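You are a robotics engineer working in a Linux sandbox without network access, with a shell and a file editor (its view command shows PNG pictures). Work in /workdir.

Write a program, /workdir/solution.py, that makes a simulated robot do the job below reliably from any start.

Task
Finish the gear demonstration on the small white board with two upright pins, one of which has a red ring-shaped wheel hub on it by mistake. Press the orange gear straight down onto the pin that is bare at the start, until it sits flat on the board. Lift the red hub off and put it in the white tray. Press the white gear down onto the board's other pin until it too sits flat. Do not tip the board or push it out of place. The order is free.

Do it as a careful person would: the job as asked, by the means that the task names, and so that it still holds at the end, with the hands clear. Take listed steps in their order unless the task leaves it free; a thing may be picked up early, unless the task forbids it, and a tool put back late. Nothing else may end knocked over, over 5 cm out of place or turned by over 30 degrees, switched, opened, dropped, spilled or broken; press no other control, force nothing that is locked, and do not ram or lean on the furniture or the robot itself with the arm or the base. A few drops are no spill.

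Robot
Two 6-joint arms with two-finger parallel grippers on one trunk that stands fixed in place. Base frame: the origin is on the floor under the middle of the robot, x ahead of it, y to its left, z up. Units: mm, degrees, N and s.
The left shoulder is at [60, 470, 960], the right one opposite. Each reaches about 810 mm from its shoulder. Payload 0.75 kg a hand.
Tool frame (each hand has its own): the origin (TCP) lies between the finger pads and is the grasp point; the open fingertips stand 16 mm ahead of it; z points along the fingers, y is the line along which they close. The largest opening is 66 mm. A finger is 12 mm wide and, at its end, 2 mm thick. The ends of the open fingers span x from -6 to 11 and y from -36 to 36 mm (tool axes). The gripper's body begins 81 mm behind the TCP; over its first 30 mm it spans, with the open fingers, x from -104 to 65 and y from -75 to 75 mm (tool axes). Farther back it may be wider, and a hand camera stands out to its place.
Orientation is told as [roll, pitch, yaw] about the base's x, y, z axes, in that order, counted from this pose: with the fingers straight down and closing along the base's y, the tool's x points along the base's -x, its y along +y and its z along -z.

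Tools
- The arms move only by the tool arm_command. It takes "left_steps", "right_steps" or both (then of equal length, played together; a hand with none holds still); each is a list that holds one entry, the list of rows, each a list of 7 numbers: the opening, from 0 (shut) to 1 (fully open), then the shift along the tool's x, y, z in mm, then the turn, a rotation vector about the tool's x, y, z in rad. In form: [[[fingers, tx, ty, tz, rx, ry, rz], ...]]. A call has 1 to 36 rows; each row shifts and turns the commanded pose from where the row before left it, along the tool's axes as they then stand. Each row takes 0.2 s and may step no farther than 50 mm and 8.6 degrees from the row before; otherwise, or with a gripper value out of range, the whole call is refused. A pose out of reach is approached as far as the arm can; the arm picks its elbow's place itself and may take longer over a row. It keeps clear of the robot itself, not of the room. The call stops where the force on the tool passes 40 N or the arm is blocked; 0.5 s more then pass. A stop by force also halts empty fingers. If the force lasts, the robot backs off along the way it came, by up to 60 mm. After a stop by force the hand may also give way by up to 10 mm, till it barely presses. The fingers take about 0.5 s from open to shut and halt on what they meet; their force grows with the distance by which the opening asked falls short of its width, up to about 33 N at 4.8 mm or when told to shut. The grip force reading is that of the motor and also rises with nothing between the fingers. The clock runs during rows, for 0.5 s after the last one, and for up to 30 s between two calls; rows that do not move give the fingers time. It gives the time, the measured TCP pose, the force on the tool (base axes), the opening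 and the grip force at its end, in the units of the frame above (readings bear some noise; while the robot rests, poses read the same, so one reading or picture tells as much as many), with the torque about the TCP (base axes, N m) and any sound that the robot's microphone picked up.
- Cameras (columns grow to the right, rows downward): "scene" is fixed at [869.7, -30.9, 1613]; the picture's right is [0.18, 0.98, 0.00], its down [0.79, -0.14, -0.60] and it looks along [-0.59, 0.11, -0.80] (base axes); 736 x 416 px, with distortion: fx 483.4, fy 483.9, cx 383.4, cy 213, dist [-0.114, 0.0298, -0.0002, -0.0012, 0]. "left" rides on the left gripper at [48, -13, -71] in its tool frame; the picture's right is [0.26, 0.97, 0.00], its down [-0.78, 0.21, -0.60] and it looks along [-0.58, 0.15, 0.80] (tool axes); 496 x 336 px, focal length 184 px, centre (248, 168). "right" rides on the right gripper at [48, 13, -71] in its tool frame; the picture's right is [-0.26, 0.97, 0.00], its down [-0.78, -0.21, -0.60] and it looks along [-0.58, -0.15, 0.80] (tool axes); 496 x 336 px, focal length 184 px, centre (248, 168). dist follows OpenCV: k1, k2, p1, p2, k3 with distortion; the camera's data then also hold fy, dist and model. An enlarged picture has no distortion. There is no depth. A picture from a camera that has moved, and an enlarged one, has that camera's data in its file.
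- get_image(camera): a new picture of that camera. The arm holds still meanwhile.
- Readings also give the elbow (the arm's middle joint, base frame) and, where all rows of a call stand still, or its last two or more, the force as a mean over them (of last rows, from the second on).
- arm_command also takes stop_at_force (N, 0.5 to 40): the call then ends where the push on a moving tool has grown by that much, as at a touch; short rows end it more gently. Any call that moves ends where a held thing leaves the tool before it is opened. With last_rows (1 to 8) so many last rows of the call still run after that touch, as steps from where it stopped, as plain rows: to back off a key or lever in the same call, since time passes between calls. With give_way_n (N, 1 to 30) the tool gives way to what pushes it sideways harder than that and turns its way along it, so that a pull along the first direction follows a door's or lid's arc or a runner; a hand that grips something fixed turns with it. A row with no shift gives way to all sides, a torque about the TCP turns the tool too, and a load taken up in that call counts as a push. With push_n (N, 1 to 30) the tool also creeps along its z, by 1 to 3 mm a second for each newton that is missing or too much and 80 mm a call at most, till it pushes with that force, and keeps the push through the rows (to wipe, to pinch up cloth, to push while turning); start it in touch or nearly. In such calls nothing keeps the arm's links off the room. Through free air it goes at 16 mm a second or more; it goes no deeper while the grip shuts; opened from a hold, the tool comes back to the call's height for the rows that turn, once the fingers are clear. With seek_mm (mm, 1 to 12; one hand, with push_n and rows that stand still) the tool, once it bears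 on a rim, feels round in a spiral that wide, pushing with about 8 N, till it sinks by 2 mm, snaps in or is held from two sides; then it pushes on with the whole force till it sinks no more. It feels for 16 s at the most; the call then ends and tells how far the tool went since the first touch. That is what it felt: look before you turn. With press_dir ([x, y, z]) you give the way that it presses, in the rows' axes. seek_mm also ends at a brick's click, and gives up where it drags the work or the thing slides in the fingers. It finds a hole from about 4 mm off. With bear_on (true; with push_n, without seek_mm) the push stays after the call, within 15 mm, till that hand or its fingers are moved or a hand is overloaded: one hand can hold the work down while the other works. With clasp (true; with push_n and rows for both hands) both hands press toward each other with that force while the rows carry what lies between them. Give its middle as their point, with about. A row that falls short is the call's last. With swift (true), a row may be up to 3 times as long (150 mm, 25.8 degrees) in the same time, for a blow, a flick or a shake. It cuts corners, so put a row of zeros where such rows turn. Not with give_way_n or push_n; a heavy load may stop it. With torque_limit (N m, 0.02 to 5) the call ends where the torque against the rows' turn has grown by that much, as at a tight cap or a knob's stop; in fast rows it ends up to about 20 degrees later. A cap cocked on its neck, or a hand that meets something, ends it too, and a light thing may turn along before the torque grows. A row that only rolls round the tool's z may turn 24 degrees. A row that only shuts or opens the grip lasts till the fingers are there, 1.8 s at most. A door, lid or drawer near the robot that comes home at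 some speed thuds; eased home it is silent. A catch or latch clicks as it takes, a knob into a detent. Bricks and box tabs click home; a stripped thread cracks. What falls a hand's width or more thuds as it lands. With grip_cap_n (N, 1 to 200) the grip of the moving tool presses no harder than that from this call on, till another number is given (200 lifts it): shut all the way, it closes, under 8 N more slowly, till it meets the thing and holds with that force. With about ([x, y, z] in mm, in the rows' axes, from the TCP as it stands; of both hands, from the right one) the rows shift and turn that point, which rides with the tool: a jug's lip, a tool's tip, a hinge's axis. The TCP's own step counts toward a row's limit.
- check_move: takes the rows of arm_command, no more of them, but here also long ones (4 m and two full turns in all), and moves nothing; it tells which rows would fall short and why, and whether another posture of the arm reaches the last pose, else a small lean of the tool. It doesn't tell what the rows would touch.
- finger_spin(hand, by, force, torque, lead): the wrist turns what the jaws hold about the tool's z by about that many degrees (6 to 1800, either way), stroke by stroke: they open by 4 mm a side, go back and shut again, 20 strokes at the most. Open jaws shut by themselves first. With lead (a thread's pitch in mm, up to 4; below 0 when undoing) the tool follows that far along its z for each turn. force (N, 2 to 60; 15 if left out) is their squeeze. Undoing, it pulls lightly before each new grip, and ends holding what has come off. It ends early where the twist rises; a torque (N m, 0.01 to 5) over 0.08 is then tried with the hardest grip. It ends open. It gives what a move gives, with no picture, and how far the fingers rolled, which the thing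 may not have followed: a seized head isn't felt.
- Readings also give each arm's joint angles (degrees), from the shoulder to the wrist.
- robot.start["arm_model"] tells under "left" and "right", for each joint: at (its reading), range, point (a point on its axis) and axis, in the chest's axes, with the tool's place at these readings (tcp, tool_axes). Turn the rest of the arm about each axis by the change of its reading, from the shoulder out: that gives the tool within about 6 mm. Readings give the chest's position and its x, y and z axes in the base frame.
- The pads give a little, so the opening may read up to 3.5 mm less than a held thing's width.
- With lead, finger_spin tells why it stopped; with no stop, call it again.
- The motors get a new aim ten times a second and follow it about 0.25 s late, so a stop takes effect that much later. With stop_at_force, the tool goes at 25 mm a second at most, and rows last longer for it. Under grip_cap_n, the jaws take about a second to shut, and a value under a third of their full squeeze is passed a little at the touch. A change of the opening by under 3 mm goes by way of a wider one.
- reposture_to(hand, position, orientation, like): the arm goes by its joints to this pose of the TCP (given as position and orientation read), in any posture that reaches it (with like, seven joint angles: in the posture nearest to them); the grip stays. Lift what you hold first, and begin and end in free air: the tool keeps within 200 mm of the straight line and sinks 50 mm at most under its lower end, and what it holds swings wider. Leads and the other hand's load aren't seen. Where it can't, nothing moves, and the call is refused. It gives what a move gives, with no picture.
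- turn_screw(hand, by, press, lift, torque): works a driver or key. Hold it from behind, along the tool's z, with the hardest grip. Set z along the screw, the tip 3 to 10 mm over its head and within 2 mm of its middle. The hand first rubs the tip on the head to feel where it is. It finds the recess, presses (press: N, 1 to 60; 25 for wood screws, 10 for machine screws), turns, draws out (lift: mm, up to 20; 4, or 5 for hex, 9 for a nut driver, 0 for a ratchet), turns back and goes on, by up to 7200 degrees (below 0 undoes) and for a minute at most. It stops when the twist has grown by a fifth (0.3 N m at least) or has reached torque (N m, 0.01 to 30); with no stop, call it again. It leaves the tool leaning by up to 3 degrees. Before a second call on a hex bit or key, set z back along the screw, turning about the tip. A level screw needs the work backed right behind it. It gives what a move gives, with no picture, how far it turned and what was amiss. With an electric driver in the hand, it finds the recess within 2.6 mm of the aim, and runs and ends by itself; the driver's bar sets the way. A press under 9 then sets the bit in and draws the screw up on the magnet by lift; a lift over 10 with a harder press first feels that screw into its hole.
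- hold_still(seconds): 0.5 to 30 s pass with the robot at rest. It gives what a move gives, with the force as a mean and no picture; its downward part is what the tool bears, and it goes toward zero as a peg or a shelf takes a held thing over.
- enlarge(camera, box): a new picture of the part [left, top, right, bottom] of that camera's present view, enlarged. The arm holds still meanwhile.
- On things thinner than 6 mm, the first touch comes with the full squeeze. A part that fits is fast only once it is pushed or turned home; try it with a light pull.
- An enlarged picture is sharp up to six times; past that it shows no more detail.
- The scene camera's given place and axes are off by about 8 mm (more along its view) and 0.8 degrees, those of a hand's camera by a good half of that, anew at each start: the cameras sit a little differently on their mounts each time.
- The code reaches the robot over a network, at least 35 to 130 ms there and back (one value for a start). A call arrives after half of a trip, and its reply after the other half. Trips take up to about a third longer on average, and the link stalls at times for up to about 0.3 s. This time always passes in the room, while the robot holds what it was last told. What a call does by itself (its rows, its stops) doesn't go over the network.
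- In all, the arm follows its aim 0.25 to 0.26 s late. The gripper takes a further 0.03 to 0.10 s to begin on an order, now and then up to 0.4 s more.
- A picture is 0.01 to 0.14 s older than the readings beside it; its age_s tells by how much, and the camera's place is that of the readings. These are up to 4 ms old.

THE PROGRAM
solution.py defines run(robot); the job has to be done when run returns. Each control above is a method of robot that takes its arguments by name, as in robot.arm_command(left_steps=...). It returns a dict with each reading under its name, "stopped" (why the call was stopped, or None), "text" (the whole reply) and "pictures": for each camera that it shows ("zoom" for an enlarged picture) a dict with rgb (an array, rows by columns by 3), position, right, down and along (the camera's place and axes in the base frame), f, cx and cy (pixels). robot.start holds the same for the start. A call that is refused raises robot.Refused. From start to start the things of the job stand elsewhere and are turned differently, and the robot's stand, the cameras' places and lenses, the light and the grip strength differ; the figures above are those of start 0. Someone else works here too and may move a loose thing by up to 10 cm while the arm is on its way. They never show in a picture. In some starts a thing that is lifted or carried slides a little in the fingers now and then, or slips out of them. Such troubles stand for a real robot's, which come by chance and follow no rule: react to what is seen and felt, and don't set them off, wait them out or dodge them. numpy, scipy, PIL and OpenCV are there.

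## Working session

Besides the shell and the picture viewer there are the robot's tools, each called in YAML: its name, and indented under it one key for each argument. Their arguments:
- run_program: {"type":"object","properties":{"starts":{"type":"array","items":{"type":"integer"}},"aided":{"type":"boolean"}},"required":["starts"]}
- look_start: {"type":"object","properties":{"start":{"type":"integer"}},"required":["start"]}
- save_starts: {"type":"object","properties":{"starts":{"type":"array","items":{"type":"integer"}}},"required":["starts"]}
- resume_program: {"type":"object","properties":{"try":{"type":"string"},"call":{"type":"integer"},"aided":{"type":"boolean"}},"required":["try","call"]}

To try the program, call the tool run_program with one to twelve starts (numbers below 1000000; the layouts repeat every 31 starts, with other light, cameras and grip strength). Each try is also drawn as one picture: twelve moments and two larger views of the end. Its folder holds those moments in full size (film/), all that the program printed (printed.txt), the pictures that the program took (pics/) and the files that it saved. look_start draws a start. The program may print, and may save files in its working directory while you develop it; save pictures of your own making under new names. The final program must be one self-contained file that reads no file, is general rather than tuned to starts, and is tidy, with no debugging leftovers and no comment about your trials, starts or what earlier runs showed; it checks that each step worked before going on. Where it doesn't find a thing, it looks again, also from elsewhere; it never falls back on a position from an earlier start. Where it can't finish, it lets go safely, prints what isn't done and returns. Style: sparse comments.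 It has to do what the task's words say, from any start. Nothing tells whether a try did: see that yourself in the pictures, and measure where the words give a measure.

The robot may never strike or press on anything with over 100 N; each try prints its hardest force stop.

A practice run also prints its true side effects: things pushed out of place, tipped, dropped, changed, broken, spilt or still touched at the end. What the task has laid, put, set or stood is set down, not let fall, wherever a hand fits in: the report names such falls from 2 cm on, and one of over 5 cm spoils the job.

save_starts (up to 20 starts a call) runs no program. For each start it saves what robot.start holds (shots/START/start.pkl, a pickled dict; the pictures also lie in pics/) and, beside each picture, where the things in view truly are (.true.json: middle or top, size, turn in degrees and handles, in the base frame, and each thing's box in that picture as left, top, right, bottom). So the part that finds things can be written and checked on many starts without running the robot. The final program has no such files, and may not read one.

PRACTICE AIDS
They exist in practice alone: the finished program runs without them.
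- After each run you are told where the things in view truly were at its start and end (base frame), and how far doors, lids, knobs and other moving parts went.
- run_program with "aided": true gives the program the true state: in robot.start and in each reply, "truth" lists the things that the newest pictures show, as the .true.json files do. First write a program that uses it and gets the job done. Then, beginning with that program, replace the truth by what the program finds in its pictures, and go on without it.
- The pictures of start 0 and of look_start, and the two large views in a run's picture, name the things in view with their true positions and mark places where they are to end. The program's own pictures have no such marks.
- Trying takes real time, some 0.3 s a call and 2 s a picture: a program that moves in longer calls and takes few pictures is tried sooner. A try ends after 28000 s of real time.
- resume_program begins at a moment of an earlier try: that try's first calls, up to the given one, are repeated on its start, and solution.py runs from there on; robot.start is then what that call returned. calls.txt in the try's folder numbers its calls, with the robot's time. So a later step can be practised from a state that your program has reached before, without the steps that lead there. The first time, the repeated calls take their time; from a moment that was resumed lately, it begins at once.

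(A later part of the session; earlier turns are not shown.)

View /workdir/start0/pics/000_scene.png

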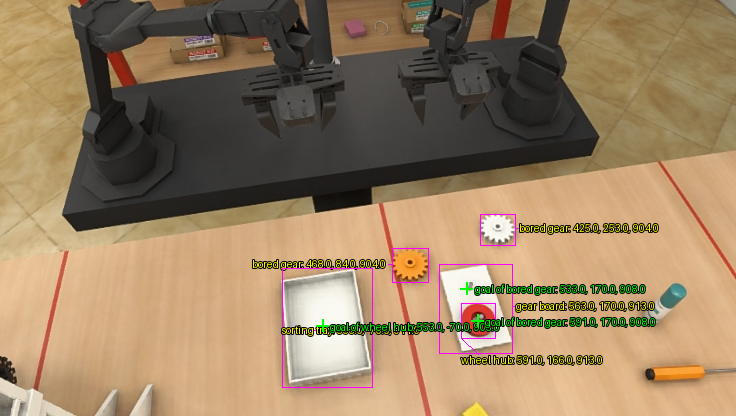

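```bash
cd /workdir; ls runs/004_start0 runs/004_start0/pics runs/003_start0/pics out; cat dev/list.py; python dev/list.py | head -40; cat dev/fing0.py
```

```text
out:
a.png
b.png
sheet0.png
sheet1.png
sheet2.png
sheet3.png

runs/003_start0/pics:
000_left.json
000_left.png
000_right.json
000_right.png
000_scene.json
000_scene.png
004_left.json
004_left.png
007_left.json
007_left.png
008_zoom.json
008_zoom.png
045_left.json
045_left.png
046_zoom.json
046_zoom.png
049_left.json
049_left.png
050_zoom.json
050_zoom.png
051_zoom.json
051_zoom.png

runs/004_start0:
calls.txt
film
film.png
log.pkl
pics
printed.txt
solution.py

runs/004_start0/pics:
000_left.json
000_left.png
000_right.json
000_right.png
000_scene.json
000_scene.png
003_right.json
003_right.png
004_zoom.json
004_zoom.png
007_right.json
007_right.png
008_zoom.json
008_zoom.png
010_right.json
010_right.png
011_zoom.json
011_zoom.png
016_left.json
016_left.png
017_zoom.json
017_zoom.png
019_left.json
019_left.png
020_zoom.json
020_zoom.png
023_left.json
023_left.png
024_zoom.json
024_zoom.png
026_zoom.json
026_zoom.png
033_zoom.json
033_zoom.png
040_zoom.json
040_zoom.png
047_zoom.json
047_zoom.png
053_zoom.json
053_zoom.png
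060_zoom.json
060_zoom.png
067_zoom.json
067_zoom.png
074_zoom.json
074_zoom.png
081_zoom.json
081_zoom.png
088_zoom.json
088_zoom.png
094_zoom.json
094_zoom.png
101_zoom.json
101_zoom.png
108_zoom.json
108_zoom.png
115_zoom.json
115_zoom.png
122_zoom.json
122_zoom.png
129_zoom.json
129_zoom.png
136_zoom.json
136_zoom.png
142_zoom.json
142_zoom.png
149_zoom.json
149_zoom.png
156_zoom.json
156_zoom.png
163_zoom.json
163_zoom.png
169_zoom.json
169_zoom.png
176_zoom.json
176_zoom.png
183_zoom.json
183_zoom.png
189_zoom.json
189_zoom.png
import json,pickle,numpy as np,cv2
ims=[]
for s in range(31):
    t=json.load(open(f'shots/{s}/pics/000_scene.true.json'))
    d=pickle.load(open(f'shots/{s}/start.pkl','rb'))
    print(s,'L',d['left_position'],'R',d['right_position'],'chest',d['chest position'],'cam',d['pictures']['scene']['position'], d['arm_model']['left']['point'][1])
    for x in t['things']:
        if 'drawer' in x['name']: continue
        if 'pin' in x['name'] or 'white sorting' in x['name']: print('    ',x['name'],x.get('top'),end=''); continue
        print('    ',x['name'],x.get('centre'),x.get('size'),x.get('yaw'),end='')
    print()
    ims.append(d['pictures']['scene']['rgb'][...,::-1])
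for k in range(0,31,8):
    g=ims[k:k+8]
    while len(g)<8: g.append(np.zeros_like(ims[0]))
    cv2.imwrite(f'out/sheet{k//8}.png',np.vstack([np.hstack(g[i:i+2]) for i in range(0,8,2)]))
0 L [303.8, 183.0, 1077.2] R [282.6, -64.3, 1076.3] chest [-0.0, -0.2, 959.8] cam [ 869.7  -30.9 1613. ] [60.0, 470.0, 0.0]
     bored gear [468.0, 84.0, 904.0] [50.0, 50.0, 9.0] -20.0     first gear pin [533.0, 170.0, 908.0]     wheel hub [591.0, 166.0, 913.0] [52.0, 52.0, 11.0] 0.0     white sorting tray [553.0, -70.0, 903.0]     bored gear [425.0, 253.0, 904.0] [50.0, 50.0, 9.0] 84.0     second gear pin [591.0, 170.0, 908.0]     gear board [563.0, 170.0, 913.0] [140.0, 80.0, 26.0] 0.0     sorting tray [553.0, -70.0, 911.0] [170.0, 120.0, 22.0] 0.0
1 L [261.5, 126.5, 1077.0] R [266.0, -115.6, 1077.7] chest [0.0, 0.0, 960.0] cam [ 898.2  -95.2 1580.2] [60.0, 470.0, 0.0]
     bored gear [379.0, -4.0, 904.0] [50.0, 50.0, 9.0] -139.0     first gear pin [485.0, 70.0, 908.0]     wheel hub [543.0, 66.0, 913.0] [52.0, 52.0, 11.0] 0.0     white sorting tray [505.0, -170.0, 903.0]     bored gear [457.0, 235.0, 904.0] [50.0, 50.0, 9.0] -24.0     second gear pin [543.0, 70.0, 908.0]     sorting tray [505.0, -170.0, 911.0] [170.0, 120.0, 22.0] 0.0     gear board [515.0, 70.0, 913.0] [140.0, 80.0, 26.0] 0.0     glue stick [590.0, 350.0, 948.0] [25.0, 24.0, 97.0] 0.0
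2 L [333.1, 253.6, 1078.1] R [278.1, -82.4, 1076.8] chest [-0.1, 0.1, 960.1] cam [ 945.5  177.9 1504. ] [60.0, 470.0, 0.0]
     bored gear [433.0, -4.0, 904.0] [50.0, 50.0, 9.0] -126.0     first gear pin [465.0, 120.0, 908.0]     wheel hub [523.0, 116.0, 913.0] [52.0, 52.0, 11.0] 0.0     white sorting tray [485.0, -120.0, 903.0]     bored gear [381.0, 274.0, 904.0] [50.0, 50.0, 9.0] -152.0     second gear pin [523.0, 120.0, 908.0]     gear board [495.0, 120.0, 913.0] [140.0, 80.0, 26.0] 0.0     sorting tray [485.0, -120.0, 911.0] [170.0, 120.0, 22.0] 0.0     glue stick [640.0, 400.0, 948.0] [25.0, 24.0, 97.0] 0.0     printed cube [665.0, 70.0, 914.0] [28.0, 28.0, 28.0] 25.0     second pull-out board [528.0, 301.0, 681.0] None None
3 L [292.5, 200.8, 1111.2] R [286.0, -46.2, 1076.3] chest [0.0, -0.0, 960.0] cam [ 723.9 -258.5 1651.5] [60.0, 470.0, 0.0]
     bored gear [351.0, 79.0, 904.0] [50.0, 50.0, 9.0] -68.0     first gear pin [450.0, 105.0, 908.0]     wheel hub [508.0, 101.0, 913.0] [52.0, 52.0, 11.0] 0.0     white sorting tray [470.0, -135.0, 903.0]     bored gear [481.0, 249.0, 904.0] [50.0, 50.0, 9.0] 7.0     second gear pin [508.0, 105.0, 908.0]     sorting tray [470.0, -135.0, 911.0] [170.0, 120.0, 22.0] 0.0     gear board [480.0, 105.0, 913.0] [140.0, 80.0, 26.0] 0.0     printed cube [650.0, 55.0, 914.0] [28.0, 28.0, 28.0] 25.0     glue stick [590.0, 450.0, 948.0] [25.0, 24.0, 97.0] 0.0
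4 L [286.3, 209.0, 1140.7] R [362.3, -674.4, 1068.6] chest [-0.1, -0.2, 959.9] cam [ 667.1 -929.5 1614.7] [60.0, 470.0, 0.0]
     bored gear [504.0, 6.0, 904.0] [50.0, 50.0, 9.0] 53.0     first gear pin [531.0, 120.0, 908.0]     wheel hub [589.0, 116.0, 913.0] [52.0, 52.0, 11.0] 0.0     white sorting tray [551.0, -120.0, 903.0]     bored gear [453.0, 255.0, 904.0] [50.0, 50.0, 9.0] -49.0     second gear pin [589.0, 120.0, 908.0]     white printer model dial [665.0, -525.0, 940.0] None None     white printer bed carriage [723.0, -675.0, 1021.0] None None     white printer build plate [723.0, -675.0, 1057.0] [184.0, 209.0, 4.0] -90.0     gear board [561.0, 120.0, 913.0] [140.0, 80.0, 26.0] 0.0     white printer gantry [708.0, -675.0, 1232.0] None None     white printer print button [605.0, -945.0, 939.0] None None     white printer print head [705.0, -675.0, 1249.0] None None     glue stick [640.0, 400.0, 948.0] [25.0, 24.0, 97.0] 0.0
5 L [325.8, 263.1, 1078.7] R [287.2, -42.7, 1075.7] chest [-0.0, 0.1, 960.2] cam [ 680.8  503.1 1636.1] [60.0, 470.0, 0.0]
     bored gear [400.0, 120.0, 904.0] [50.0, 50.0, 9.0] 13.0     first gear pin [497.0, 170.0, 908.0]     wheel hub [555.0, 166.0, 913.0] [52.0, 52.0, 11.0] 0.0     white sorting tray [517.0, -70.0, 903.0]     bored gear [509.0, 311.0, 904.0] [50.0, 50.0, 9.0] -86.0     second gear pin [555.0, 170.0, 908.0]     gear board [527.0, 170.0, 913.0] [140.0, 80.0, 26.0] 0.0     sorting tray [517.0, -70.0, 911.0] [170.0, 120.0, 22.0] 0.0     glue stick [590.0, 450.0, 948.0] [25.0, 24.0, 97.0] 0.0     printed cube [697.0, 120.0, 914.0] [28.0, 28.0, 28.0] 25.0     hex driver [690.0, 470.0, 910.0] [154.0, 19.0, 20.0] 80.0
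6 L [377.0, 286.7, 1078.1] R [282.0, -68.0, 1075.8] chest [0.2, -0.0, 960.1] cam [ 762.2 -338.  1540.4] [60.0, 470.0, 0.0]
     bored gear [490.0, 45.0, 904.0] [50.0, 50.0, 9.0] -64.0     first gear pin [530.0, 170.0, 908.0]     wheel hub [588.0, 166.0, 913.0] [52.0, 52.0, 11.0] 0.0     white sorting tray [550.0, -70.0, 903.0]     bored gear [404.0, 303.0, 904.0] [50.0, 50.0, 9.0] 160.0     second gear pin [588.0, 170.0, 908.0]     gear board [560.0, 170.0, 913.0] [140.0, 80.0, 26.0] 0.0     glue stick [590.0, 450.0, 948.0] [25.0, 24.0, 97.0] 0.0     sorting tray [550.0, -70.0, 911.0] [170.0, 120.0, 22.0] 0.0     hex driver [690.0, 470.0, 910.0] [154.0, 19.0, 20.0] 80.0     second pull-out board [478.0, 351.0, 681.0] None None     printed cube [730.0, 120.0, 914.0] [28.0, 28.0, 28.0] 25.0
7 L [305.1, 180.2, 1078.0] R [278.5, -80.6, 1077.1] chest [-0.1, 0.1, 960.1] cam [ 502.8  473.7 1621.1] [60.0, 470.0, 0.0]
     bored gear [416.0, -40.0, 904.0] [50.0, 50.0, 9.0] 36.0     first gear pin [450.0, 67.0, 908.0]     wheel hub [508.0, 63.0, 913.0] [52.0, 52.0, 11.0] 0.0     white sorting tray [470.0, -173.0, 903.0]     bored gear [369.0, 232.0, 904.0] [50.0, 50.0, 9.0] -25.0     second gear pin [508.0, 67.0, 908.0]     sorting tray [470.0, -173.0, 911.0] [170.0, 120.0, 22.0] 0.0     gear board [480.0, 67.0, 913.0] [140.0, 80.0, 26.0] 0.0     glue stick [590.0, 400.0, 948.0] [25.0, 24.0, 97.0] 0.0     printed cube [650.0, 17.0, 914.0] [28.0, 28.0, 28.0] 25.0
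8 L [349.4, 230.8, 1077.1] R [281.8, -67.2, 1076.7] chest [-0.0, 0.0, 960.0] cam [ 988.2  225.4 1470. ] [60.0, 470.0, 0.0]
     bored gear [453.0, 25.0, 904.0] [50.0, 50.0, 9.0] 53.0     first gear pin [500.0, 133.0, 908.0]     wheel hub [558.0, 130.0, 913.0] [52.0, 52.0, 11.0] 0.0     white sorting tray [520.0, -107.0, 903.0]     bored gear [508.0, 226.0, 904.0] [50.0, 50.0, 9.0] -29.0     second gear pin [558.0, 133.0, 908.0]     gear board [530.0, 133.0, 913.0] [140.0, 80.0, 26.0] 0.0     sorting tray [520.0, -107.0, 911.0] [170.0, 120.0, 22.0] 0.0     printed cube [700.0, 83.0, 914.0] [28.0, 28.0, 28.0] 25.0
9 L [372.0, 254.6, 1077.3] R [285.4, -52.2, 1075.6] chest [-0.1, -0.3, 960.1] cam [1216.9  170.4 1802.6] [60.0, 470.0, 0.0]
     bored gear [391.0, 66.0, 904.0] [50.0, 50.0, 9.0] 146.0     first gear pin [516.0, 170.0, 908.0]     wheel hub [574.0, 166.0, 913.0] [52.0, 52.0, 11.0] 0.0     white sorting tray [536.0, -70.0, 903.0]     bored gear [552.0, 259.0, 904.0] [50.0, 50.0, 9.0] -112.0     second gear pin [574.0, 170.0, 908.0]     gear board [546.0, 170.0, 913.0] [140.0, 80.0, 26.0] 0.0     sorting tray [536.0, -70.0, 911.0] [170.0, 120.0, 22.0] 0.0     glue stick [590.0, 450.0, 948.0] [25.0, 24.0, 97.0] 0.0     hex driver [690.0, 470.0, 910.0] [154.0, 19.0, 20.0] 80.0     printed cube [716.0, 120.0, 914.0] [28.0, 28.0, 28.0] 25.0     second pull-out board [478.0, 351.0, 681.0] None None
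10 L [336.9, 248.1, 1077.1] R [282.5, -65.3, 1076.1] chest [0.1, -0.1, 960.1] cam [ 576.9  562.3 1548.3] [60.0, 470.0, 0.0]
     bored gear [517.0, 38.0, 904.0] [50.0, 50.0, 9.0] 7.0     first gear pin [541.0, 170.0, 908.0]     wheel hub [599.0, 166.0, 913.0] [52.0, 52.0, 11.0] 0.0     white sorting tray [561.0, -70.0, 903.0]     bored gear [455.0, 232.0, 904.0] [50.0, 50.0, 9.0] 57.0     second gear pin [599.0, 170.0, 908.0]     gear board [571.0, 170.0, 913.0] [140.0, 80.0, 26.0] 0.0     sorting tray [561.0, -70.0, 911.0] [170.0, 120.0, 22.0] 0.0     glue stick [590.0, 450.0, 948.0] [25.0, 24.0, 97.0] 0.0     hex driver [690.0, 470.0, 910.0] [154.0, 19.0, 20.0] 80.0     second pull-out board [478.0, 351.0, 681.0] None None
11 L [303.6, 183.4, 1077.6] R [274.1, -94.5, 1077.0] chest [-0.2, -0.1, 960.0] cam [ 627.4  409.6 1594.7] [60.0, 470.0, 0.0]
     bored gear [397.0, -66.0, 904.0] [50.0, 50.0, 9.0] 161.0     first gear pin [452.0, 70.0, 908.0]     wheel hub [510.0, 66.0, 913.0] [52.0, 52.0, 11.0] 0.0     white sorting tray [472.0, -170.0, 903.0]     bored gear [444.0, 179.0, 904.0] [50.0, 50.0, 9.0] -99.0     second gear pin [510.0, 70.0, 908.0]     gear board [482.0, 70.0, 913.0] [140.0, 80.0, 26.0] 0.0     sorting tray [472.0, -170.0, 911.0] [170.0, 120.0, 22.0] 0.0     printed cube [652.0, 20.0, 914.0] [28.0, 28.0, 28.0] 25.0     glue stick [690.0, 350.0, 948.0] [25.0, 24.0, 97.0] 0.0
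12 L [267.7, 232.1, 1169.8] R [396.2, -470.1, 1037.0] chest [-0.1, -0.1, 959.9] cam [ 960.9  167.5 1538. ] [60.0, 470.0, 0.0]
     bored gear [334.0, 52.0, 904.0] [50.0, 50.0, 9.0] 69.0     first gear pin [317.0, 170.0, 908.0]     wheel hub [375.0, 166.0, 913.0] [52.0, 52.0, 11.0] 0.0     white sorting tray [337.0, -70.0, 903.0]     bored gear [318.0, 308.0, 904.0] [50.0, 50.0, 9.0] -125.0     second gear pin [375.0, 170.0, 908.0]     white printer model dial [615.0, -475.0, 940.0] None None     gear board [347.0, 170.0, 913.0] [140.0, 80.0, 26.0] 0.0     white printer bed carriage [673.0, -625.0, 1021.0] None None     white printer build plate [673.0, -625.0, 1057.0] [184.0, 209.0, 4.0] -90.0     printed cube [517.0, 120.0, 914.0] [28.0, 28.0, 28.0] 25.0     sorting tray [337.0, -70.0, 911.0] [170.0, 120.0, 22.0] 0.0     memory stick [607.0, -130.0, 905.0] [54.0, 20.0, 10.0] 30.0
13 L [271.2, 228.5, 1152.1] R [280.0, -75.7, 1076.8] chest [-0.0, -0.1, 960.2] cam [ 950.9  266.  1545.7] [60.0, 470.0, 0.0]
     bored gear [471.0, 52.0, 904.0] [50.0, 50.0, 9.0] -11.0     first gear pin [542.0, 170.0, 908.0]     wheel hub [600.0, 166.0, 913.0] [52.0, 52.0, 11.0] 0.0     white sorting tray [562.0, -70.0, 903.0]     bored gear [519.0, 268.0, 904.0] [50.0, 50.0, 9.0] 48.0     second gear pin [600.0, 170.0, 908.0]     sorting tray [562.0, -70.0, 911.0] [170.0, 120.0, 22.0] 0.0     gear board [572.0, 170.0, 913.0] [140.0, 80.0, 26.0] 0.0     glue stick [590.0, 450.0, 948.0] [25.0, 24.0, 97.0] 0.0
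14 L [308.2, 283.0, 1166.9] R [283.1, -63.1, 1076.6] chest [-0.0, 0.0, 960.0] cam [ 881.4  204.8 1597.9] [60.0, 470.0, 0.0]
     bored gear [431.0, 66.0, 904.0] [50.0, 50.0, 9.0] 116.0     first gear pin [513.0, 170.0, 908.0]     wheel hub [571.0, 166.0, 913.0] [52.0, 52.0, 11.0] 0.0     white sorting tray [533.0, -70.0, 903.0]     bored gear [496.0, 269.0, 904.0] [50.0, 50.0, 9.0] 82.0     second gear pin [571.0, 170.0, 908.0]     sorting tray [533.0, -70.0, 911.0] [170.0, 120.0, 22.0] 0.0     gear board [543.0, 170.0, 913.0] [140.0, 80.0, 26.0] 0.0     glue stick [590.0, 450.0, 948.0] [25.0, 24.0, 97.0] 0.0
15 L [350.5, 229.1, 1077.7] R [373.7, -655.4, 1060.3] chest [-0.1, -0.1, 960.0] cam [1079.7  144.9 1656. ] [60.0, 470.0, 0.0]
     bored gear [529.0, 34.0, 904.0] [50.0, 50.0, 9.0] -85.0     first gear pin [500.0, 162.0, 908.0]     wheel hub [558.0, 158.0, 913.0] [52.0, 52.0, 11.0] 0.0     white sorting tray [520.0, -78.0, 903.0]     bored gear [502.0, 255.0, 904.0] [50.0, 50.0, 9.0] -3.0     second gear pin [558.0, 162.0, 908.0]     gear board [530.0, 162.0, 913.0] [140.0, 80.0, 26.0] 0.0     white printer model dial [665.0, -525.0, 940.0] None None     white printer bed carriage [723.0, -675.0, 1021.0] None None     glue stick [640.0, 400.0, 948.0] [25.0, 24.0, 97.0] 0.0     white printer build plate [723.0, -675.0, 1057.0] [184.0, 209.0, 4.0] -90.0     white printer gantry [708.0, -675.0, 1232.0] None None     white printer print head [705.0, -675.0, 1249.0] None None     sorting tray [520.0, -78.0, 911.0] [170.0, 120.0, 22.0] 0.0     printed cube [700.0, 112.0, 914.0] [28.0, 28.0, 28.0] 25.0
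16 L [267.6, 111.1, 1077.1] R [276.3, -88.0, 1076.6] chest [0.1, -0.0, 959.9] cam [ 663.8 -248.1 1685.5] [60.0, 470.0, 0.0]
     bored gear [344.0, -57.0, 904.0] [50.0, 50.0, 9.0] 3.0     first gear pin [409.0, 70.0, 908.0]     wheel hub [467.0, 66.0, 913.0] [52.0, 52.0, 11.0] 0.0     white sorting tray [429.0, -170.0, 903.0]     bored gear [440.0, 202.0, 904.0] [50.0, 50.0, 9.0] 113.0     second gear pin [467.0, 70.0, 908.0]     sorting tray [429.0, -170.0, 911.0] [170.0, 120.0, 22.0] 0.0     gear board [439.0, 70.0, 913.0] [140.0, 80.0, 26.0] 0.0     printed cube [609.0, 20.0, 914.0] [28.0, 28.0, 28.0] 25.0     printed cube [679.0, -70.0, 914.0] [28.0, 28.0, 28.0] 50.0
17 L [298.1, 191.1, 1116.9] R [370.8, -661.0, 1063.8] chest [-0.0, 0.0, 960.0] cam [  85.3 -809.1 1736.2] [60.0, 470.0, 0.0]
     bored gear [428.0, 22.0, 904.0] [50.0, 50.0, 9.0] 62.0     first gear pin [392.0, 120.0, 908.0]     wheel hub [450.0, 116.0, 913.0] [52.0, 52.0, 11.0] 0.0     white sorting tray [412.0, -120.0, 903.0]     bored gear [378.0, 247.0, 904.0] [50.0, 50.0, 9.0] 84.0     second gear pin [450.0, 120.0, 908.0]     gear board [422.0, 120.0, 913.0] [140.0, 80.0, 26.0] 0.0     white printer home button [605.0, -873.0, 939.0] None None     white printer model dial [665.0, -525.0, 940.0] None None     white printer bed carriage [723.0, -675.0, 1021.0] None None     white printer build plate [723.0, -675.0, 1057.0] [184.0, 209.0, 4.0] -90.0     white printer gantry [708.0, -675.0, 1232.0] None None     printed cube [592.0, 70.0, 914.0] [28.0, 28.0, 28.0] 25.0     white printer print head [705.0, -675.0, 1249.0] None None     sorting tray [412.0, -120.0, 911.0] [170.0, 120.0, 22.0] 0.0
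18 L [349.7, 230.5, 1078.2] R [287.7, -36.9, 1075.4] chest [-0.1, 0.0, 959.7] cam [ 502.7 -552.9 1432. ] [60.0, 470.0, 0.0]
     bored gear [476.0, 70.0, 904.0] [50.0, 50.0, 9.0] 109.0     first gear pin [541.0, 170.0, 908.0]     wheel hub [599.0, 166.0, 913.0] [52.0, 52.0, 11.0] 0.0     white sorting tray [561.0, -70.0, 903.0]     bored gear [561.0, 333.0, 904.0] [50.0, 50.0, 9.0] 1.0     second gear pin [599.0, 170.0, 908.0]     gear board [571.0, 170.0, 913.0] [140.0, 80.0, 26.0] 0.0     sorting tray [561.0, -70.0, 911.0] [170.0, 120.0, 22.0] 0.0     glue stick [590.0, 450.0, 948.0] [25.0, 24.0, 97.0] 0.0     hex driver [690.0, 470.0, 910.0] [154.0, 19.0, 20.0] 80.0     printed cube [741.0, 120.0, 914.0] [28.0, 28.0, 28.0] 25.0
19 L [266.8, 115.3, 1076.9] R [274.2, -94.8, 1077.0] chest [0.0, 0.0, 960.0] cam [ 697.2 -510.1 1481.5] [60.0, 470.0, 0.0]
     bored gear [465.0, -18.0, 904.0] [50.0, 50.0, 9.0] -80.0     first gear pin [465.0, 70.0, 908.0]     wheel hub [523.0, 66.0, 913.0] [52.0, 52.0, 11.0] 0.0     white sorting tray [485.0, -170.0, 903.0]     bored gear [465.0, 159.0, 904.0] [50.0, 50.0, 9.0] 82.0     second gear pin [523.0, 70.0, 908.0]     sorting tray [485.0, -170.0, 911.0] [170.0, 120.0, 22.0] 0.0     gear board [495.0, 70.0, 913.0] [140.0, 80.0, 26.0] 0.0     printed cube [665.0, 20.0, 914.0] [28.0, 28.0, 28.0] 25.0
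import sys; sys.path.insert(0,'dev')
from vis0 import *; from base import rpy2R
np.set_printoptions(precision=2,suppress=True,linewidth=200)
L=[e for e in pickle.load(open('runs/004_start0/log.pkl','rb'))['log'] if e['tag'][0]=='fingz']
views=[];W=[];S=[]
for e in L:
    side=e['tag'][1]
    if e['tag'][2]==0: continue
    v=View(e['pic']); R=rpy2R(e['d'][side+'_orientation']); p=np.array(e['d'][side+'_position'])
    v.p=R.T@(v.p-p); v.R=R.T@v.R; print(side,v.p,v.R.T.ravel(),e['d'][side+'_width']); views.append(v); W.append(e['d'][side+'_width']); S.append(side=='left')
def ray(v,u,z):
    d=v.R@np.r_[(np.array(u)-v.c)/v.f,1]; return v.p+d*(z-v.p[2])/d[2]
for v,us in zip(views,[[(84,169),(105,209),(426,86),(427,136)],[(161,151),(180,193),(334,107),(340,153)],[(76,72),(73,118),(398,155),(377,193)],[(162,93),(153,135),(323,136),(309,176)]]):
    print([ray(v,u,16) for u in us])

def shape(m,w):
    tw,zb,sb,th,sx,sy,sby,dw=m; out=[]
    for s in(-1,1):
        A=np.array([10,s*(w+dw)/2,16.]); B=A+[-tw,0,zb]; O=A+[0,s*th,0]
        out+=[seg(A,B,14,.1,.9),seg(B,B+np.array([-sb,s*sby,-1])*22,14,.05,1),seg(O,O+np.array([sx,s*sy,-1])*20,14,.15,1)]
    return cat(out)
N=8
def model(x,i):
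    P,T=shape(x[:N],W[i]); k=N+6*S[i]
    return (P-views[i].p)@Rot.from_rotvec(x[k+3:k+6]).as_matrix().T+views[i].p+x[k:k+3],T
x=np.r_[10,0,.25,.8,.23,.39,0,0, -.4,-2.2,0,0,0,0, -2,1,6,0,0,0]
x,obs=genfit(views,model,x,[20,14,10,8,6,4,3,2,2],prior=lambda x:np.r_[x[N+3:N+6]/.005*.3,x[N+9:N+12]/.005*.3,x[1]*10],dark=False)
print(x[:N],x[N:N+3],np.degrees(x[N+3:N+6]),x[N+6:N+9],np.degrees(x[N+9:N+12]))
for i,v in enumerate(views):
    e,n,ok=obs[i]; print((((v.project(model(x,i)[0])-e)*n).sum(1)).reshape(6,14)[:,[0,6,13]].ravel())
```

```bash
cd /workdir; python -c "
import cv2,numpy as np
f=['runs/003_start0/pics/045_left.png','runs/003_start0/pics/046_zoom.png','runs/003_start0/pics/049_left.png','runs/003_start0/pics/050_zoom.png','runs/004_start0/pics/016_left.png','runs/004_start0/pics/017_zoom.png']
I=[cv2.imread(x) for x in f]
cv2.imwrite('out/a.png',np.vstack([np.hstack(I[i:i+2]) for i in (0,2,4)]))"
```

```text
(no output)
```

View /workdir/out/a.png

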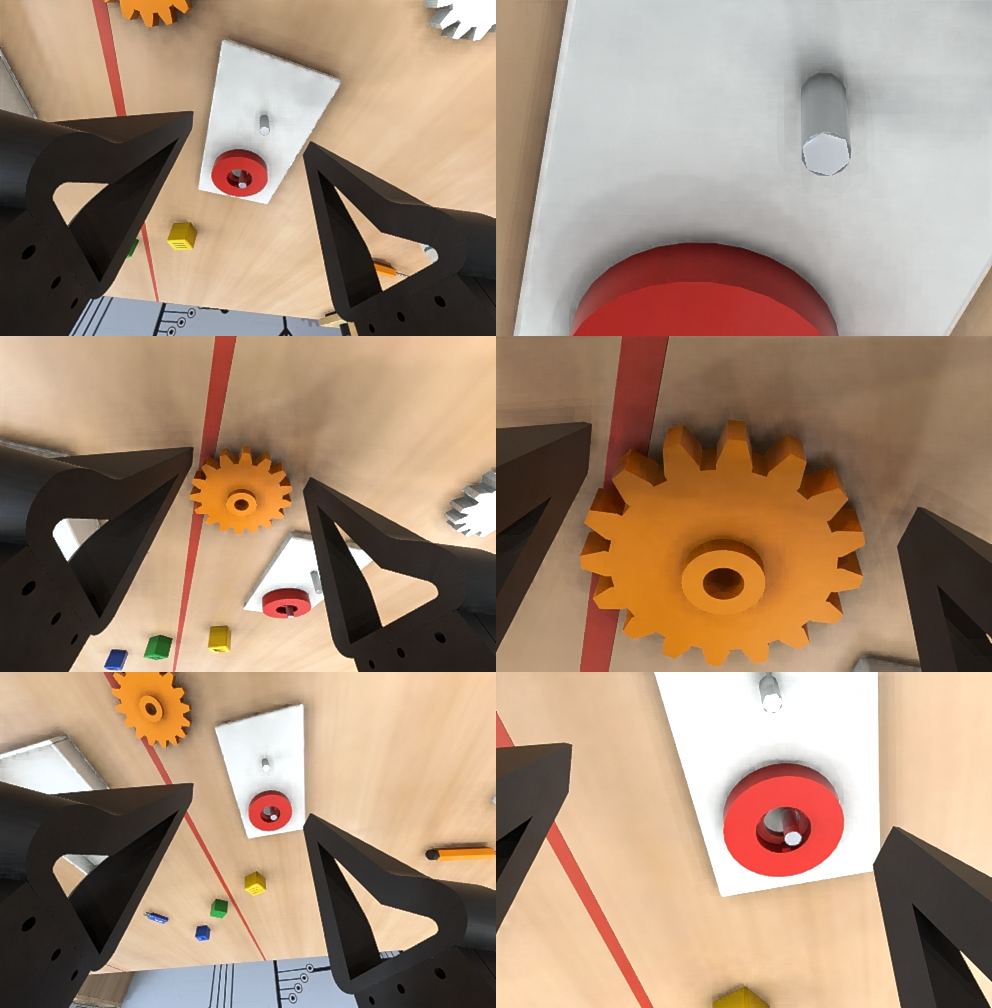

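```bash
cd /workdir; cut -c1-170 runs/005_start0/printed.txt | head -90; python -c "
import pickle,numpy as np
d=pickle.load(open('shots/0/start.pkl','rb'));print(d['arm_model']['left']); print({k:v for k,v in d['pictures']['left'].items() if k!='rgb'}); print(d.keys())"
```

```text
out 2.6 [-3.9 -0.4  0.6] lag [-0.11  0.28 -0.14 -0.24 -0.83 -0.15] F [-14.4, 4.5, -2.4] 
    3.7 [-2.5 -0.3  1. ] lag [ 0.01  0.35 -0.28 -0.39 -0.27  0.04] F [-9.1, 3.3, -0.7] 
    4.7 [-2.3 -0.2  1.1] lag [ 0.03  0.32 -0.22 -0.4  -0.3   0.06] F [-8.4, 2.5, -0.3] 
    5.8 [-2.1 -0.2  1.1] lag [ 0.02  0.28 -0.17 -0.36 -0.32 -0.05] F [-9.1, 2.1, -0.8] 
    6.9 [-2.  -0.2  1.1] lag [ 0.03  0.26 -0.14 -0.36 -0.33 -0.05] F [-9.1, 2.3, -0.8] 
    7.9 [-1.5 -0.3  0.9] lag [ 0.04  0.22 -0.13 -0.37 -0.19 -0.04] F [-7.3, 2.4, -0.5] 
{'stopped': None, 'text': 'every row is in reach', 'every row is in reach': '', 'pictures': {}}
left hand would fall short: row 1 (row 1: the arm is stretched; short by 294.0 mm and 0.0 degrees; no clear posture reaches the last pose from here)
down 8.9 [-0.2 -1.   6.4] lag [ 0.01  0.47  0.44 -0.37 -0.51 -0.03] F [1.4, -1.8, 5.7] 
    10.0 [-0.4 -0.8  5.6] lag [ 0.03  0.49  0.26 -0.38 -0.35 -0.01] F [0.7, -1.6, 5.4] 
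    11.0 [-0.5 -0.8  5.2] lag [ 0.02  0.43  0.29 -0.38 -0.42 -0.02] F [0.8, 0.1, 4.9] 
    12.1 [-0.6 -0.7  4.9] lag [ 0.03  0.44  0.21 -0.38 -0.36 -0.01] F [0.0, -0.5, 4.8] 
    13.2 [-0.6 -0.7  4.6] lag [ 0.03  0.43  0.18 -0.38 -0.31 -0.01] F [0.0, 0.1, 5.0] 
    14.2 [-0.7 -0.6  4.4] lag [ 0.04  0.39  0.22 -0.38 -0.41  0.  ] F [-0.3, -0.3, 3.5] 
up 15.0 [ -1.   -0.2 -10.8] lag [ 0.07 -0.82 -0.6  -0.39  0.33  0.01] F [-5.5, 1.9, -6.5] 
    16.1 [-0.9 -0.3 -9.9] lag [ 0.07 -0.82 -0.43 -0.38  0.15 -0.  ] F [-5.3, 0.5, -5.4] 
    17.2 [-0.8 -0.4 -9.5] lag [ 0.06 -0.77 -0.45 -0.38  0.22 -0.01] F [-3.9, 1.1, -5.6] 
    18.2 [-0.7 -0.1 -9. ] lag [ 0.1  -0.76 -0.38 -0.39  0.14  0.03] F [-4.0, 0.6, -4.8] 
    19.3 [-0.6 -0.1 -8.7] lag [ 0.1  -0.76 -0.31 -0.4   0.07  0.04] F [-2.9, -0.1, -4.4] 
    20.4 [-0.4 -0.4 -8.6] lag [ 0.08 -0.76 -0.32 -0.39  0.18  0.01] F [-2.3, 0.7, -3.6] 
slow down 22.2 [ 0.2 -0.8  5.4] lag [ 0.05  0.37  0.4  -0.39 -0.37  0.02] F [2.4, -1.7, 5.3] 
    23.2 [ 0.1 -0.8  5. ] lag [ 0.05  0.37  0.32 -0.39 -0.29  0.02] F [1.4, 0.0, 4.8] 
    24.3 [ 0.1 -0.6  4.5] lag [ 0.07  0.31  0.34 -0.4  -0.35  0.04] F [0.6, -0.8, 5.2] 
    25.4 [ 0.  -0.6  4.2] lag [ 0.07  0.31  0.28 -0.4  -0.29  0.04] F [1.6, -0.7, 5.1] 
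    26.4 [-0.3 -0.5  4.2] lag [ 0.07  0.37  0.18 -0.4  -0.26  0.04] F [-0.1, -0.2, 4.0] 
slow up 28.2 [ -1.2   0.  -10.8] lag [ 0.09 -0.84 -0.56 -0.39  0.2   0.02] F [-5.7, 1.4, -6.2] 
    29.3 [ -1.    0.  -10.3] lag [ 0.1  -0.86 -0.43 -0.39  0.09  0.03] F [-4.2, 0.8, -5.5] 
    30.4 [-0.8 -0.1 -9.8] lag [ 0.09 -0.82 -0.41 -0.39  0.13  0.03] F [-3.3, 1.4, -5.5] 
    31.4 [-0.7 -0.2 -9.4] lag [ 0.07 -0.84 -0.31 -0.35  0.05 -0.11] F [-2.2, 1.2, -5.7] 
    32.5 [-0.6 -0.1 -9.3] lag [ 0.09 -0.84 -0.28 -0.35  0.03 -0.09] F [-1.9, 1.6, -5.0] 
side 33.5 [-1.8 -1.  -8. ] lag [-0.04 -0.58 -0.45 -0.35 -0.01 -0.08] F [-8.6, 1.7, -6.6] 
    34.5 [-1.5 -1.  -7.5] lag [ 0.02 -0.56 -0.4  -0.5   0.01  0.04] F [-8.0, 1.6, -6.1] 
    35.6 [-1.4 -0.9 -7.2] lag [ 0.02 -0.5  -0.45 -0.47  0.11 -0.06] F [-6.9, 1.0, -4.9] 
    36.7 [-1.3 -0.8 -7. ] lag [ 0.04 -0.51 -0.4  -0.48  0.07 -0.05] F [-5.4, 0.5, -3.8] 
back 37.7 [ 0.5  0.9 -7. ] lag [ 0.35 -0.79  0.03 -0.67 -0.15  0.3 ] F [10.6, -3.4, 2.3] 
    38.7 [ 0.3  0.7 -7. ] lag [ 0.27 -0.76 -0.   -0.53 -0.13  0.16] F [10.4, -3.3, 3.4] 
    39.8 [ 0.2  0.7 -7.1] lag [ 0.28 -0.75 -0.05 -0.57 -0.11  0.29] F [9.4, -2.7, 2.3] 
    40.9 [ 0.1  0.6 -7.1] lag [ 0.26 -0.74 -0.06 -0.57 -0.1   0.27] F [9.0, -2.9, 1.7] 
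touch 45.6 [ 0.3 -0.8 33.4] lag [ 0.07  2.8   2.37 -0.49 -4.76 -0.31] F [-5.4, 3.6, -1.7] stopped in row 11 (left hand): the force on the tool changed by as much as was a
time: 45.6
left_position: [540.3, 289.2, 913.4]
left_orientation: [-0.6, -20.4, -19.8]
left_wrist_force: [-5.4, 3.6, -1.7]
left_moment: [-0.34, -0.43, 0.09]
left_width: 65.7
left_grasp_force: 0.1
left
    46.8 [-1.6  0.1 33.9] lag [ 0.08  2.76  2.76 -0.46 -6.02  0.14] F [-11.2, 4.3, -2.6] 
    47.9 [-1.4  0.  34.1] lag [ 0.08  2.78  2.73 -0.46 -5.92  0.14] F [-9.7, 3.8, -2.6] 
up 48.9 [-1.7  0.1 19.4] lag [ 0.08  0.48  3.62 -0.42 -6.11  0.08] F [-0.5, 0.0, -8.1] 
    49.9 [-1.8  0.1 20.2] lag [ 0.07  0.55  3.68 -0.42 -6.23  0.07] F [1.1, 0.5, -8.3] 
    51.0 [-1.6  0.  20.7] lag [ 0.07  0.59  3.7  -0.42 -6.18  0.07] F [1.1, -0.3, -7.0] 
repost 51.9 [ -1.    1.  -25.1] lag [ 0.1  -2.34 -0.68 -0.09  0.13 -0.01] F [0.6, 1.1, -8.0] 
time: 51.9
left_position: [539.0, 291.0, 974.9]
left_orientation: [-0.1, -17.1, -20.4]
left_wrist_fo
    53.0 [ -1.1   1.1 -24. ] lag [ 0.11 -2.28 -0.57 -0.1  -0.05 -0.  ] F [1.1, 0.6, -7.2] 
    54.1 [ -1.1   0.9 -23.6] lag [ 0.09 -2.22 -0.61 -0.13  0.02  0.1 ] F [1.8, -0.1, -6.8] 
down 55.1 [-1.9  1.  -1.4] lag [ 0.07 -0.01 -0.12 -0.13 -0.47  0.1 ] F [3.3, -0.6, 5.9] 
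step 55.9 [-2.3  1.  -2.3] lag [ 0.05 -0.   -0.32 -0.13 -0.28  0.08] F [2.5, -0.2, 5.7] 
step 56.7 [-1.4  0.9 -2.8] lag [ 0.07 -0.2  -0.11 -0.09 -0.29 -0.03] F [2.6, -0.2, 5.8] 
step 57.4 [-1.6  0.6 -2.5] lag [ 0.02 -0.17 -0.1  -0.07 -0.33 -0.08] F [2.1, -1.0, 5.8] 
step 58.2 [-1.5  0.7 -2.2] lag [ 0.04 -0.16 -0.05 -0.08 -0.39 -0.06] F [3.8, -0.3, 5.8] 
step 59.0 [-1.4  0.5 -1. ] lag [ 0.02 -0.06  0.01 -0.07 -0.45 -0.08] F [3.4, -0.5, 10.0] 
step 59.8 [-1.1  0.4  3.9] lag [ 0.02  0.44  0.12 -0.08 -0.66  0.21] F [1.6, 0.4, 14.9] 
step 60.6 [-1.   0.5  8.9] lag [ 0.01  1.06  0.05  0.02 -0.71  0.23] F [-2.5, 1.3, 18.3] 
step 61.3 [-0.5  0.5 14. ] lag [ 0.05  1.47  0.4  -0.06 -1.27  0.69] F [-8.3, 4.0, 25.3] 
step 62.1 [-0.4  0.5 18.9] lag [ 0.07  2.09  0.3  -0.13 -1.29  0.85] F [-11.1, 5.6, 29.3] 
step 62.9 [-0.1  0.4 23.9] lag [ 0.04  2.59  0.46  0.01 -1.65  1.  ] F [-14.5, 7.4, 35.5] 
up 64.3 [ -1.2   1.3 -25.8] lag [ 0.07 -2.31 -0.87  0.06  0.28 -0.21] F [0.9, 0.2, -7.6] 
    65.3 [ -1.2   1.5 -24.6] lag [ 0.09 -2.19 -0.84  0.06  0.23 -0.18] F [1.0, 0.7, -7.6] 
{'at': [49.66, 3.85, 0.0, 82.0, 0.0, 94.84, 49.6], 'range': [[-175.0, 175.0], [-104.0, 70.0], [0.0, 0.0], [2.0, 178.0], [-175.0, 175.0], [-105.0, 126.0], [-175.0, 175.0]], 'point': [[60.0, 470.0, -48.1], [60.0, 470.0, 0.0], [60.0, 470.0, 0.0], [111.5, 409.4, 295.3], [240.6, 257.3, 309.8], [305.2, 181.3, 317.0], [304.4, 182.3, 212.3]], 'axis': [[0.0, 0.0, -1.0], [0.7622, 0.6474, 0.0], [0.0, 0.0, 0.0], [0.7622, 0.6474, 0.0], [-0.6457, 0.7602, -0.0723], [0.7622, 0.6474, 0.0], [0.0078, -0.0092, 0.9999]], 'slides': [False, False, False, False, False, False, False], 'tcp': [303.7, 183.1, 117.3], 'tool_axes': [[-1.0, 0.0002, 0.007], [0.0002, 1.0, 0.0092], [-0.007, 0.0092, -0.9999]]}
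{'position': array([ 256.8,  170.1, 1148.5]), 'right': array([-0.256 ,  0.9667,  0.0103]), 'down': array([0.7787, 0.1999, 0.5947]), 'along': array([ 0.5728,  0.1603, -0.8038]), 'f': 183.7, 'cx': 248.0, 'cy': 168.0, 'age_s': 0.104}
dict_keys(['stopped', 'text', 'time', 'left_position', 'left_orientation', 'left_wrist_force', 'left_moment', 'left_width', 'left_grasp_force', 'left_joint angles', 'left_elbow', 'right_position', 'right_orientation', 'right_wrist_force', 'right_moment', 'right_width', 'right_grasp_force', 'right_joint angles', 'right_elbow', 'chest position', 'chest axes', 'pictures', 'arm_model'])
```

```bash
cd /workdir; cut -c1-170 runs/006_start0/printed.txt | head -60
```

```text
out 2.2 [-1.3 -1.1  4.5] lag [-0.    0.53  0.13 -0.48 -0.26  0.28] F [1.4, -1.5, 6.4] 
down30 3.0 [-0.2 -0.8  5.9] lag [ 0.15  0.53  0.37 -0.69 -0.41  0.58] F [2.1, -1.2, 5.7] 
up30 3.8 [ -1.1   0.  -10.4] lag [ 0.21 -0.79 -0.8  -0.63  0.48  0.46] F [-1.7, 0.0, -6.5] 
down60 4.8 [-0.9 -0.6  6. ] lag [ 0.15  0.75  0.12 -0.75 -0.38  0.67] F [1.1, -0.9, 5.0] 
up60 5.8 [ -2.    0.3 -13.5] lag [ 0.21 -0.95 -1.11 -0.63  0.56  0.46] F [-0.2, -0.4, -8.3] 
down30 6.5 [ 0.1 -0.5  3.8] lag [ 0.19  0.3   0.31 -0.67 -0.31  0.52] F [2.3, -2.0, 5.2] 
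up30 7.3 [ -1.   -0.1 -11.7] lag [ 0.2  -0.97 -0.78 -0.63  0.44  0.45] F [-0.4, -0.8, -6.7] 
down80 8.5 [ 0.4 -0.9  6.1] lag [ 0.15  0.59  0.37 -0.74 -0.46  0.61] F [1.5, 0.1, 6.2] 
up80 9.7 [ -1.6   0.3 -12.3] lag [ 0.23 -0.98 -0.84 -0.64  0.32  0.48] F [0.5, 0.0, -7.0] 
down15 10.5 [ 0.  -0.1 -1.7] lag [ 0.25 -0.35  0.22 -0.67 -0.37  0.54] F [8.3, -3.3, 4.5] 
up15 11.2 [ -1.5   0.4 -11.2] lag [ 0.25 -0.89 -0.76 -0.65  0.24  0.5 ] F [0.3, -0.3, -7.1] 
down30 12.0 [-1.3  0.1  2.9] lag [ 0.21  0.42  0.02 -0.68 -0.34  0.54] F [4.0, -1.5, 4.9] 
up30 12.8 [ -2.    0.6 -12.4] lag [ 0.25 -0.89 -0.97 -0.65  0.36  0.51] F [0.8, -1.3, -8.6] 
repost 13.8 [-0.1  1.3 -1. ] lag [ 0.16 -0.23  0.21 -0.   -0.48  0.29] F [2.1, 0.4, 4.8] 
up 14.8 [ -1.    1.4 -19.7] lag [ 0.07 -1.87 -0.95  0.16  0.32  0.13] F [0.3, 1.0, -6.6] 
down30 15.5 [-1.   1.  -4.7] lag [ 0.01 -0.54 -0.02  0.18 -0.44  0.05] F [5.2, -0.8, 4.1] 
up 16.3 [ -2.    1.7 -19. ] lag [ 0.12 -1.59 -1.18  0.02  0.38  0.24] F [0.2, -1.0, -6.8] 
down60 17.3 [-1.9  0.9  0.5] lag [ 0.01  0.2  -0.06  0.06 -0.54  0.11] F [2.2, 0.3, 5.6] 
up 18.3 [ -1.3   1.3 -19.1] lag [ 0.08 -1.74 -1.01  0.07  0.36  0.08] F [-0.1, -1.3, -6.5] 
down30 19.1 [-0.9  0.9 -3.5] lag [ 0.04 -0.4  -0.01  0.09 -0.4   0.03] F [4.2, -3.0, 4.1] 
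up 19.8 [ -1.6   1.3 -19.2] lag [ 0.06 -1.69 -1.09  0.08  0.39  0.07] F [0.1, -1.5, -7.4] 
repost 20.6 [ -1.8   1.4 -18.6] lag [ 0.07 -1.69 -0.97  0.08  0.15  0.07] F [0.4, -0.2, -8.6] 
down30 21.4 [-1.2  1.2 -4.1] lag [ 0.09 -0.41 -0.08  0.03 -0.4   0.21] F [4.9, -2.0, 4.5] 
up30 22.2 [ -1.8   1.4 -19.4] lag [ 0.07 -1.66 -1.17  0.08  0.44  0.07] F [0.8, -0.6, -7.7] 
down60 23.2 [-0.9  0.2 -0.6] lag [-0.03 -0.08  0.08  0.03 -0.4   0.19] F [1.8, -0.3, 5.9] 
up60 24.1 [ -1.3   1.  -19.6] lag [ 0.03 -1.78 -1.06  0.09  0.44  0.03] F [0.4, -0.4, -8.2] 
down115 25.5 [ 3.9 -1.6 12.7] lag [ 0.04  1.14  0.79 -0.25 -0.43  0.08] F [-0.7, 0.6, 17.7] 
up115 26.9 [ -1.1   1.1 -19.4] lag [ 0.06 -1.8  -1.    0.07  0.4  -0.21] F [0.5, 0.2, -6.9] 
down30 27.7 [-0.7  0.6 -4. ] lag [ 0.03 -0.53  0.08  0.05 -0.46 -0.15] F [6.0, -0.9, 5.0] 
up30 28.6 [ -1.6   1.1 -19.2] lag [ 0.   -1.71 -1.08  0.17  0.39 -0.23] F [0.8, 0.2, -7.3] 
down60 29.6 [-1.3  0.2 -0.6] lag [-0.03 -0.01 -0.01 -0.01 -0.38  0.02] F [1.7, -1.0, 6.0] 
up60 30.6 [ -1.7   1.2 -19.4] lag [ 0.03 -1.69 -1.14  0.12  0.43 -0.09] F [1.1, -0.1, -7.6] 
close 32.8 [ -1.3   0.8 -17.3] lag [-0.01 -1.7  -0.72  0.14  0.02 -0.13] F [1.4, -0.6, -7.3] 
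open 34.9 [ -1.5   0.8 -16. ] lag [ 0.03 -1.5  -0.75  0.01  0.06 -0.02] F [4.9, -1.3, -1.0] 
down30 35.7 [-1.4  0.6 -3.4] lag [ 0.01 -0.27 -0.17  0.02 -0.26 -0.05] F [4.0, -1.2, 4.6] 
up30 36.5 [ -1.5   0.8 -17.8] lag [ 0.03 -1.46 -1.2   0.01  0.66 -0.02] F [0.2, 0.6, -7.0] 
down60 37.5 [-0.4 -0.1 -0.6] lag [-0.03 -0.08  0.03 -0.01 -0.15  0.03] F [1.6, -1.4, 5.4] 
up60 38.5 [ -1.7   0.9 -19.8] lag [ 0.04 -1.61 -1.36  0.01  0.77 -0.02] F [0.3, -1.5, -7.8] 
```

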